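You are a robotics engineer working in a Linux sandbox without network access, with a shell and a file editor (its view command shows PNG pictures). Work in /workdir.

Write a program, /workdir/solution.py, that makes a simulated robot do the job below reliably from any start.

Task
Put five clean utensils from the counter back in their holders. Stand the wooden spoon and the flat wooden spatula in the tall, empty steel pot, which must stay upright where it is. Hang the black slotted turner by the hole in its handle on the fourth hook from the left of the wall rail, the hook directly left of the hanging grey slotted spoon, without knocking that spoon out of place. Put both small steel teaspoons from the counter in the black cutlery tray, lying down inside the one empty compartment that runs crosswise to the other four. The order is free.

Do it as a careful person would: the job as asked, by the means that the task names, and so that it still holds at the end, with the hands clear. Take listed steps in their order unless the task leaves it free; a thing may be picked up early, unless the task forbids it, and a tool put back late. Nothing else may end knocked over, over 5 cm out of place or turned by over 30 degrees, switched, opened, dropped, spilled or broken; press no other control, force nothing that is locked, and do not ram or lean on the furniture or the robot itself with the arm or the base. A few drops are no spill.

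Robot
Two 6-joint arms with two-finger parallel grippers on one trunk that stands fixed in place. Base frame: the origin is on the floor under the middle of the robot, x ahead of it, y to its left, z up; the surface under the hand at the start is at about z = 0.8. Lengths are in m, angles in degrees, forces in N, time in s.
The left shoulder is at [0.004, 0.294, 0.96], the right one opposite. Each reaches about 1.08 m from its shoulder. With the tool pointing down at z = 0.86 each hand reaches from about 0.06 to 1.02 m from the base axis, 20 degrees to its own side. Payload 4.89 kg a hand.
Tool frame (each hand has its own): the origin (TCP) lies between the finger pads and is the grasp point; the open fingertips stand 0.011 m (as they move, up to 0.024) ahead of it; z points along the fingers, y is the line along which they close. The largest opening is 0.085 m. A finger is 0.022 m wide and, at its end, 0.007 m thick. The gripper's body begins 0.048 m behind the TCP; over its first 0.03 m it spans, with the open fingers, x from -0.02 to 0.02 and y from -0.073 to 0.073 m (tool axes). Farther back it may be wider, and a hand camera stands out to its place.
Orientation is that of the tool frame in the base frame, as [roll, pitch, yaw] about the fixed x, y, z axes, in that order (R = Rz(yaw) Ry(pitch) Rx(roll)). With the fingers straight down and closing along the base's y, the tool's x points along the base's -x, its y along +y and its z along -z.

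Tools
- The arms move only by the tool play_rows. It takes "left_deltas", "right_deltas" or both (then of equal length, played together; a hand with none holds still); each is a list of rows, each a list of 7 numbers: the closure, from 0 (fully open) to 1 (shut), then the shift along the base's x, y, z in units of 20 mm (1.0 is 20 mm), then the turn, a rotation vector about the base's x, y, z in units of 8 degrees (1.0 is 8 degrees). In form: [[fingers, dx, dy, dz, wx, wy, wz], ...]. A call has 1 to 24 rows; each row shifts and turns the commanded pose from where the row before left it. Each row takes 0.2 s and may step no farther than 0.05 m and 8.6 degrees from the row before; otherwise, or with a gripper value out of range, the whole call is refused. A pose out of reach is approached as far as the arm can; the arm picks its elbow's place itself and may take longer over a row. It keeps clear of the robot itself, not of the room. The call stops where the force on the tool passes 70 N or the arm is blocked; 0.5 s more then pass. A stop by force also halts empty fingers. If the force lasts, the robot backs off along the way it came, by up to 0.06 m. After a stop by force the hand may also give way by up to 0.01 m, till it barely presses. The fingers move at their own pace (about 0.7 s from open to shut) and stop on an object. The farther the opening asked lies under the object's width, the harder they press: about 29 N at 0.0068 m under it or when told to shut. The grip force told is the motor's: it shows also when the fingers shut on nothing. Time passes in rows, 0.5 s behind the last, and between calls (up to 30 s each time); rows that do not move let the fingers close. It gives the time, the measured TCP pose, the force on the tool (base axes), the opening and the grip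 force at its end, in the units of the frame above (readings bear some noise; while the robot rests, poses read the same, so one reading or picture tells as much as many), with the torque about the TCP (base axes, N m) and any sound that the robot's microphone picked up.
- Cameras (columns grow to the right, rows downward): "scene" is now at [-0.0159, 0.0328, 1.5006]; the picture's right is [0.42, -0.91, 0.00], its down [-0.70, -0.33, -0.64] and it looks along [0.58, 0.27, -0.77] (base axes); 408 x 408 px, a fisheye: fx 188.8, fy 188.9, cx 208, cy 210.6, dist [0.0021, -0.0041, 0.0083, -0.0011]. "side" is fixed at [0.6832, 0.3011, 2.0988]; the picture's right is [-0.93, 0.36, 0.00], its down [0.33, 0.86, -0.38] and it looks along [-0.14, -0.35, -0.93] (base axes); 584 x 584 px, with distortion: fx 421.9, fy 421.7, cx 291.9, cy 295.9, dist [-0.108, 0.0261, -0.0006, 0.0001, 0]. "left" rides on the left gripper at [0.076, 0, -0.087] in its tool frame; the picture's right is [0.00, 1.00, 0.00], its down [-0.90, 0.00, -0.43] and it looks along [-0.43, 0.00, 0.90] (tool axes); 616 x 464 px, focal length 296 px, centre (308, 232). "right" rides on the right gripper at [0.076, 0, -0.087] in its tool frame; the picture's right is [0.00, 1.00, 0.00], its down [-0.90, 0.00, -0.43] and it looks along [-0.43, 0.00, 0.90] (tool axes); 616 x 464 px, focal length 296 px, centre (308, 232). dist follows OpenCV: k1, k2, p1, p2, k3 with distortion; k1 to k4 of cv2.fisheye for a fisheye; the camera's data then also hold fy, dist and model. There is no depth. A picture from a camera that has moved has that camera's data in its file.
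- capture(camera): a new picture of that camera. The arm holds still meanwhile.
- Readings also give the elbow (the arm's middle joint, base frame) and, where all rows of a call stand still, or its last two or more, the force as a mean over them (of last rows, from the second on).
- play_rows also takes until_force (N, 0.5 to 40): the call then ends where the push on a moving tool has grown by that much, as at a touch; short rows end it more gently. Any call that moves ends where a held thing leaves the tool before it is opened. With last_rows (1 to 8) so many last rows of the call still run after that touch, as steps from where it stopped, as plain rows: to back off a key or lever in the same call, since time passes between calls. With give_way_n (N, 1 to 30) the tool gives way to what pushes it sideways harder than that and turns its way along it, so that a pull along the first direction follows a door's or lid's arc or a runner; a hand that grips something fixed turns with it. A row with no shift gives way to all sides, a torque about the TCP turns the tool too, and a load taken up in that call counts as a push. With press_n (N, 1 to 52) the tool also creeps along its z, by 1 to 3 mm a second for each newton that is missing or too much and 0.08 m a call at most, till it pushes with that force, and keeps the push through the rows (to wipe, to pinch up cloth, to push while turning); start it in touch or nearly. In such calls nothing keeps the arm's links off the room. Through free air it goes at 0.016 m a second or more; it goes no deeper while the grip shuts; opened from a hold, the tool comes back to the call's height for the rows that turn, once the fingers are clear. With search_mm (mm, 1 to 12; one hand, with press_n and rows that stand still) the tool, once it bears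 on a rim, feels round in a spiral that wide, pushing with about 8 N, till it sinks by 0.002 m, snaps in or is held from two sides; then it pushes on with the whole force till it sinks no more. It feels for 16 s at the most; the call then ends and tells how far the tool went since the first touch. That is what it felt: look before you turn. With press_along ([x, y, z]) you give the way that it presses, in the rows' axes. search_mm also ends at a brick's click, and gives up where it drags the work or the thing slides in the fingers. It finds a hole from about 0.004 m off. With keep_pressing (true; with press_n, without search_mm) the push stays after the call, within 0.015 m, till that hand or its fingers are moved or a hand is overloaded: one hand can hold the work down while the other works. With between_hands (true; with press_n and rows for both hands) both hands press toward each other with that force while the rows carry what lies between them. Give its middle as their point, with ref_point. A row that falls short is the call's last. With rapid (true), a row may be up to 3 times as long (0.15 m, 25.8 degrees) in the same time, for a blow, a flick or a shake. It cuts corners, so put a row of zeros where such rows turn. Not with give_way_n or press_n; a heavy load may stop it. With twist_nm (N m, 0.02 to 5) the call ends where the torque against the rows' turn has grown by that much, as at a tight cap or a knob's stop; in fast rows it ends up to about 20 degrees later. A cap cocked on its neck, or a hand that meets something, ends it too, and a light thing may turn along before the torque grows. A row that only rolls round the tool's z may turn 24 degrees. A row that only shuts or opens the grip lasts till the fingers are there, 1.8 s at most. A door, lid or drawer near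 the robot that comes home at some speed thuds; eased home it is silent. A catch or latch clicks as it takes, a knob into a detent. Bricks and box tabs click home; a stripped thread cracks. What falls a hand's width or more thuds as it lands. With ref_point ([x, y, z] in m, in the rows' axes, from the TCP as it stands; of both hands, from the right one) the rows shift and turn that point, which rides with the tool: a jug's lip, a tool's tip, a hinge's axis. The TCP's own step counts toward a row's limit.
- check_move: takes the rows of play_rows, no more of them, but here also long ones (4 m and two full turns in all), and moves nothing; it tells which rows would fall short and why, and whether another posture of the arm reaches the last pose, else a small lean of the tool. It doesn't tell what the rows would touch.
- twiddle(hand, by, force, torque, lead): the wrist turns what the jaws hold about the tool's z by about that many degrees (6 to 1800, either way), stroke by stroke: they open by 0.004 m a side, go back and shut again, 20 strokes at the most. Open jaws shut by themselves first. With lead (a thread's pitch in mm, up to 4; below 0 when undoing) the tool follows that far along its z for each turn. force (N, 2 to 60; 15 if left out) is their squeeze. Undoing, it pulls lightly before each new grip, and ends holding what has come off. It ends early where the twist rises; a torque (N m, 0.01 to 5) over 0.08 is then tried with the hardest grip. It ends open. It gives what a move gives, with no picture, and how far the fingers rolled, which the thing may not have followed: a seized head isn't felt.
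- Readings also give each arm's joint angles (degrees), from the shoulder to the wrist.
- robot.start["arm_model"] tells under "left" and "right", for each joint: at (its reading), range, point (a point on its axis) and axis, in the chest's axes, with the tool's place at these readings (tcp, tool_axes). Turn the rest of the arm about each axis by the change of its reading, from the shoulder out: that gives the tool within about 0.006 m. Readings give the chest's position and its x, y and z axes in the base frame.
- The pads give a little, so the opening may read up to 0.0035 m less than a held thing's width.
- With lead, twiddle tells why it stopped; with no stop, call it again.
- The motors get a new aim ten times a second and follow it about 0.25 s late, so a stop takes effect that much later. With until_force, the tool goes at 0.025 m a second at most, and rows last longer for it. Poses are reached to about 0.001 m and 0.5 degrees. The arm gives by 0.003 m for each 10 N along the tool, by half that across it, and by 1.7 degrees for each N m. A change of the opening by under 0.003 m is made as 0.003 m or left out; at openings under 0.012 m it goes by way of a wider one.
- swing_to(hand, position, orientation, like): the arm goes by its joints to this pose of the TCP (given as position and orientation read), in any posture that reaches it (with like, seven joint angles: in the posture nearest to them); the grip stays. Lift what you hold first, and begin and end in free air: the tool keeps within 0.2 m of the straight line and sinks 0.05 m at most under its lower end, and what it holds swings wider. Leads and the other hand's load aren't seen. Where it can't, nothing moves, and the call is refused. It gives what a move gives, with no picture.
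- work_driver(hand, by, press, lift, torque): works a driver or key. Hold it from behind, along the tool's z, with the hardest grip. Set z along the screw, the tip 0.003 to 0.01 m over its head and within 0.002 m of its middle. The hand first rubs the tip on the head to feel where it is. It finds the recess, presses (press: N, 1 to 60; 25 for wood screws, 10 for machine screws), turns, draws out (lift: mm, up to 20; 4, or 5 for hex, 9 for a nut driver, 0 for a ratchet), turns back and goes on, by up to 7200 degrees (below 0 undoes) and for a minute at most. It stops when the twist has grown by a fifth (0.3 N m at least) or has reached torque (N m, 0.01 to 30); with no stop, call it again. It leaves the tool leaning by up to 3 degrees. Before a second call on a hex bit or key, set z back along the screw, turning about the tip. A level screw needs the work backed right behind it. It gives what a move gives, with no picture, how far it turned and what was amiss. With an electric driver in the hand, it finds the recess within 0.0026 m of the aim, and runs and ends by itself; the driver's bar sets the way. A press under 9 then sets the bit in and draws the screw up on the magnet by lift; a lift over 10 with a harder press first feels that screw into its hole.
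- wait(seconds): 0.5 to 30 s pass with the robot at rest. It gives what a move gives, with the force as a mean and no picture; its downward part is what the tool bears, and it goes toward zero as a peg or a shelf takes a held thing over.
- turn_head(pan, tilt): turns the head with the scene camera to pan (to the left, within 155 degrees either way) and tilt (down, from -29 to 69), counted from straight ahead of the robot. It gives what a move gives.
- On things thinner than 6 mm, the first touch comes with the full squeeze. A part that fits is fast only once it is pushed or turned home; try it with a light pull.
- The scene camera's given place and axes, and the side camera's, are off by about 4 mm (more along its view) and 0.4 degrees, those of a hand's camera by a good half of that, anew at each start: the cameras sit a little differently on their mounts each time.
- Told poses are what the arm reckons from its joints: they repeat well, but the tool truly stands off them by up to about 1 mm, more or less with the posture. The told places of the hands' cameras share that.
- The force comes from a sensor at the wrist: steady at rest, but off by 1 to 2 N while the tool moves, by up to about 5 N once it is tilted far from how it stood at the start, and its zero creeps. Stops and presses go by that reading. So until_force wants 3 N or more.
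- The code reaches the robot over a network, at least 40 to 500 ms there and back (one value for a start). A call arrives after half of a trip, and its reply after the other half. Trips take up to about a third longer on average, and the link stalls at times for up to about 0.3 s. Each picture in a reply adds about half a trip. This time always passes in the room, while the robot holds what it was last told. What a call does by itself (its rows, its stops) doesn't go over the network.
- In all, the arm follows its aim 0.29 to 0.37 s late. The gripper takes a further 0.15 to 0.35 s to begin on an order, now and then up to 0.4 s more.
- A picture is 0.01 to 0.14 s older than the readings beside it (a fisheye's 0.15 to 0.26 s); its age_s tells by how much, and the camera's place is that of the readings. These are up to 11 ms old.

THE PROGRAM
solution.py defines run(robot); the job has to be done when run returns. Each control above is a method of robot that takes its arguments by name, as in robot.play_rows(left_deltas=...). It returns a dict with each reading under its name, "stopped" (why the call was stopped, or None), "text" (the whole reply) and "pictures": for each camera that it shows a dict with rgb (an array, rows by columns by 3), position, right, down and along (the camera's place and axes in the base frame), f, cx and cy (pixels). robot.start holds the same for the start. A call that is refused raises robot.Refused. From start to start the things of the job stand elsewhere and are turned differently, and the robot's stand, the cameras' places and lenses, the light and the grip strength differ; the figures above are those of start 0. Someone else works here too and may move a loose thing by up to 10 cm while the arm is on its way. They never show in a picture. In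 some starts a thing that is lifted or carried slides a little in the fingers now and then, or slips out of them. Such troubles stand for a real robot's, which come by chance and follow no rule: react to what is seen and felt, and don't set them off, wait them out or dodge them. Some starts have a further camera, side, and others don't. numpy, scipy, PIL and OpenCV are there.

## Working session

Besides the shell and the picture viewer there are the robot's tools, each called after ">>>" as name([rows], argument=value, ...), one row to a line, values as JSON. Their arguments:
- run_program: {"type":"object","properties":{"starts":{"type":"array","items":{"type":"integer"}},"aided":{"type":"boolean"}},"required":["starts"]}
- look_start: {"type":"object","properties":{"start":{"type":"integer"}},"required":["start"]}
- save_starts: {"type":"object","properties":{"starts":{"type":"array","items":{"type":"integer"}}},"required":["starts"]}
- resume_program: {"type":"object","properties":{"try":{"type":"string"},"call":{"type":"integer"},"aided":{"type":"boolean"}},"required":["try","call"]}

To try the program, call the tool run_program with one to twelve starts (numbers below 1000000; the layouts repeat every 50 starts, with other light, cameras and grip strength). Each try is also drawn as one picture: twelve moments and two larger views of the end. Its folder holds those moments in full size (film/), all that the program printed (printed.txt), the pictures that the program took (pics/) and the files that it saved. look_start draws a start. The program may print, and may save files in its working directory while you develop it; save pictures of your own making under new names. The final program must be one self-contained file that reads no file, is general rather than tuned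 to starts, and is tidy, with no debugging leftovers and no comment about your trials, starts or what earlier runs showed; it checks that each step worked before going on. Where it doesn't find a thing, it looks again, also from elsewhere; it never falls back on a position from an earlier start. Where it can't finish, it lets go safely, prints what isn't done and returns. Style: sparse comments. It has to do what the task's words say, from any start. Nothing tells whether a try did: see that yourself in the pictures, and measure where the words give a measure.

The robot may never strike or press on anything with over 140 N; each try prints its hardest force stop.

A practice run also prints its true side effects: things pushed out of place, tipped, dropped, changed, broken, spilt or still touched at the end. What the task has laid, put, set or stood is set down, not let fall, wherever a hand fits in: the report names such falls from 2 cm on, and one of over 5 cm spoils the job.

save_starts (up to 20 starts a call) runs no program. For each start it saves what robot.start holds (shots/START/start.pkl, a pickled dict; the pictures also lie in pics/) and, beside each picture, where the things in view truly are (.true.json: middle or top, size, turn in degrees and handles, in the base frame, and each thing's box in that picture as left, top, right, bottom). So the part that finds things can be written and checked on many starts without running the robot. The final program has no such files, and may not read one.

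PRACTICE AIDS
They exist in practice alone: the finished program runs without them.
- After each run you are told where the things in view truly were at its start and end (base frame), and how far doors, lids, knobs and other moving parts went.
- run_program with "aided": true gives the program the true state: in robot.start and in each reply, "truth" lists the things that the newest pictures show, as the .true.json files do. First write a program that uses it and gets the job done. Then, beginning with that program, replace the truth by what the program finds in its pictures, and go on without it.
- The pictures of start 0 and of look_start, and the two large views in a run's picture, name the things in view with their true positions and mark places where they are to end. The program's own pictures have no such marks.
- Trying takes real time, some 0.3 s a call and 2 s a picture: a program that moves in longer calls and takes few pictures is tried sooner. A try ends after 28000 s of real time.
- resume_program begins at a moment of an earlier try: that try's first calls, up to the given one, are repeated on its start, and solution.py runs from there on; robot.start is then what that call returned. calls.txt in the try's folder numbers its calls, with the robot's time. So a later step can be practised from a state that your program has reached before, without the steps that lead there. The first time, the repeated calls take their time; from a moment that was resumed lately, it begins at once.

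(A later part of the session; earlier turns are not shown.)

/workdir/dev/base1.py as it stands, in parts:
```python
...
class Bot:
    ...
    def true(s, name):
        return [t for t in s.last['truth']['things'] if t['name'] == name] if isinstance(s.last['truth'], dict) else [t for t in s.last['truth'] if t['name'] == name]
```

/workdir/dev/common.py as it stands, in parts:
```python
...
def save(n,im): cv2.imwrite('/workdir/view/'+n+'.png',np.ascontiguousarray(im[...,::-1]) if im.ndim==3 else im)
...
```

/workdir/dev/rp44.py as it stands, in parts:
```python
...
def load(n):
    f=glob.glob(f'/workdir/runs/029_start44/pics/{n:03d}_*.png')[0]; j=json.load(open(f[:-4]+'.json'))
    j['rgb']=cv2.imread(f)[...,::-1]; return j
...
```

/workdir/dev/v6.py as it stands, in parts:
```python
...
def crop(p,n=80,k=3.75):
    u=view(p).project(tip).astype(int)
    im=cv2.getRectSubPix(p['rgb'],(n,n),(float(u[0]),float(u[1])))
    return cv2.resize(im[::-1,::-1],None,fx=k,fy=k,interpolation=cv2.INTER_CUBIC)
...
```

View /workdir/runs/040_start331/film.png

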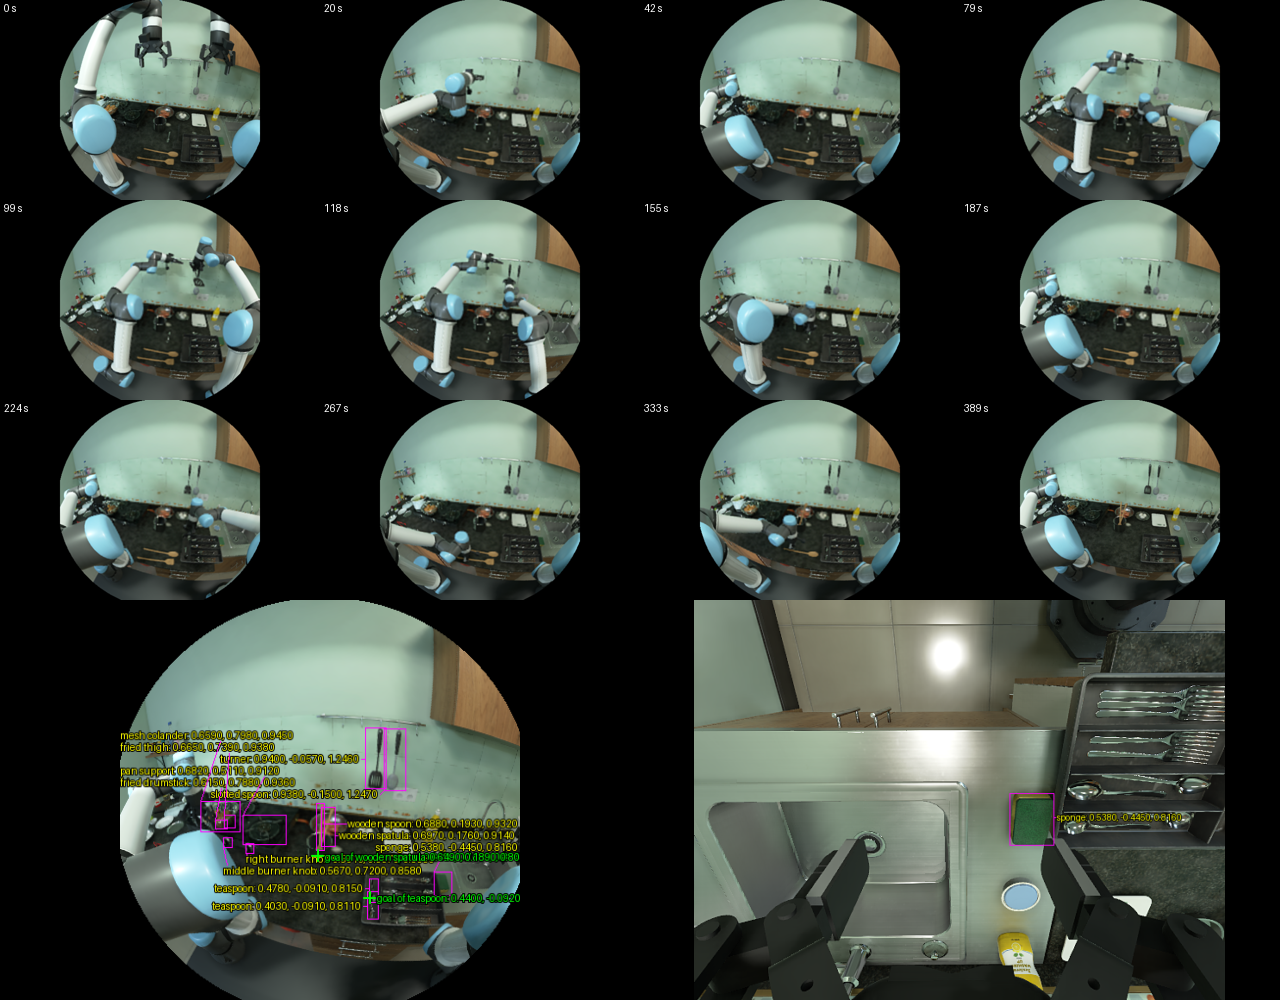

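```bash
cd /workdir && ls runs/040_start331/pics | tail -30 && cat > dev/endv.py <<'EOF'
import sys, glob, json, os
import numpy as np
from PIL import Image, ImageDraw
runs = sorted(glob.glob(f'runs/{sys.argv[1]}_start*'))
tiles = []
for r in runs:
    pics = []
    for j in sorted(glob.glob(r + '/pics/*.json')):
        if j.endswith('.true.json'): continue
        d = json.load(open(j))
        d = d.get('camera', d) if isinstance(d.get('camera', None), dict) else d
        pics.append((j[:-5] + '.png', d))
    def last(test):
        return [p for p, d in pics if 'position' in d and test(p, np.array(d['position']), np.array(d['along']))][-1]
    hung = last(lambda p, o, a: 'right' in p and o[2] > 1.25 and a[0] > 0.8)
    tray = last(lambda p, o, a: 'right' in p and abs(o[2] - 1.084) < 0.004 and o[0] < 0.4)
    pot = pics[-1][0]
    row = Image.new('RGB', (3 * 210, 260))
    for i, (p, box) in enumerate(((hung, (178, 100, 438, 422)), (tray, (188, 0, 428, 297)), (pot, (188, 0, 428, 297)))):
        row.paste(Image.open(p).crop(box).resize((210, 260), Image.LANCZOS), (210 * i, 0))
    ImageDraw.Draw(row).text((3, 3), r[-3:], fill='red')
    tiles.append(row)
sheet = Image.new('RGB', (1270, 262 * ((len(tiles) + 1) // 2)), 'white')
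for i, t in enumerate(tiles): sheet.paste(t, (640 * (i % 2), 262 * (i // 2)))
os.makedirs('view', exist_ok=True); sheet.save('view/end.png')
EOF
python3 dev/endv.py 040
```

```text
101_left.json
101_left.png
109_left.json
109_left.png
120_right.json
120_right.png
125_right.json
125_right.png
130_right.json
130_right.png
140_right.json
140_right.png
150_right.json
150_right.png
155_left.json
155_left.png
160_left.json
160_left.png
171_right.json
171_right.png
184_left.json
184_left.png
188_left.json
188_left.png
194_left.json
194_left.png
204_right.json
204_right.png
216_left.json
216_left.png
```

View /workdir/view/end.png

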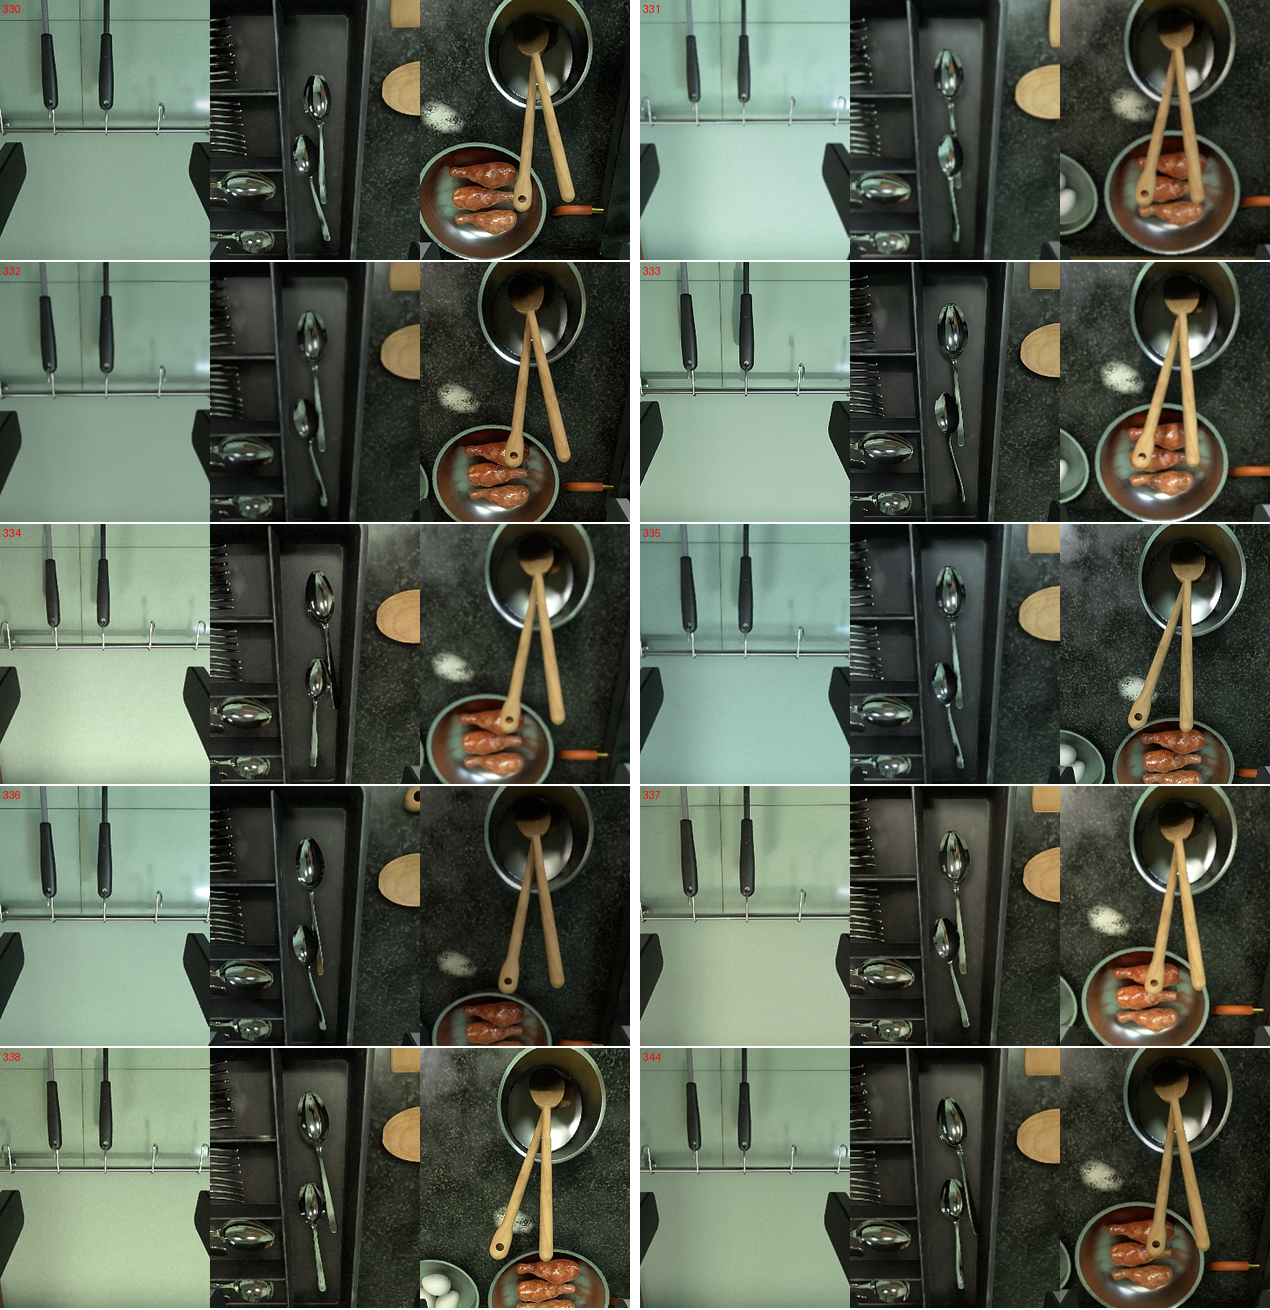

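```bash
cd /workdir && cmp solution.py runs/040_start344/solution.py && echo "identical to the tested file"; grep -nE "open\(|pickle|truth|imwrite|\.save\(|import os|log\.txt" solution.py || echo "no file access, no truth, no debug"; grep -c "" solution.py; grep -h Setback runs/040_start*/printed.txt | sort | uniq -c
```

```text
identical to the tested file
no file access, no truth, no debug
1117
      4 Setback: the teaspoon slipped out
      2 Setback: the turner slipped out
```

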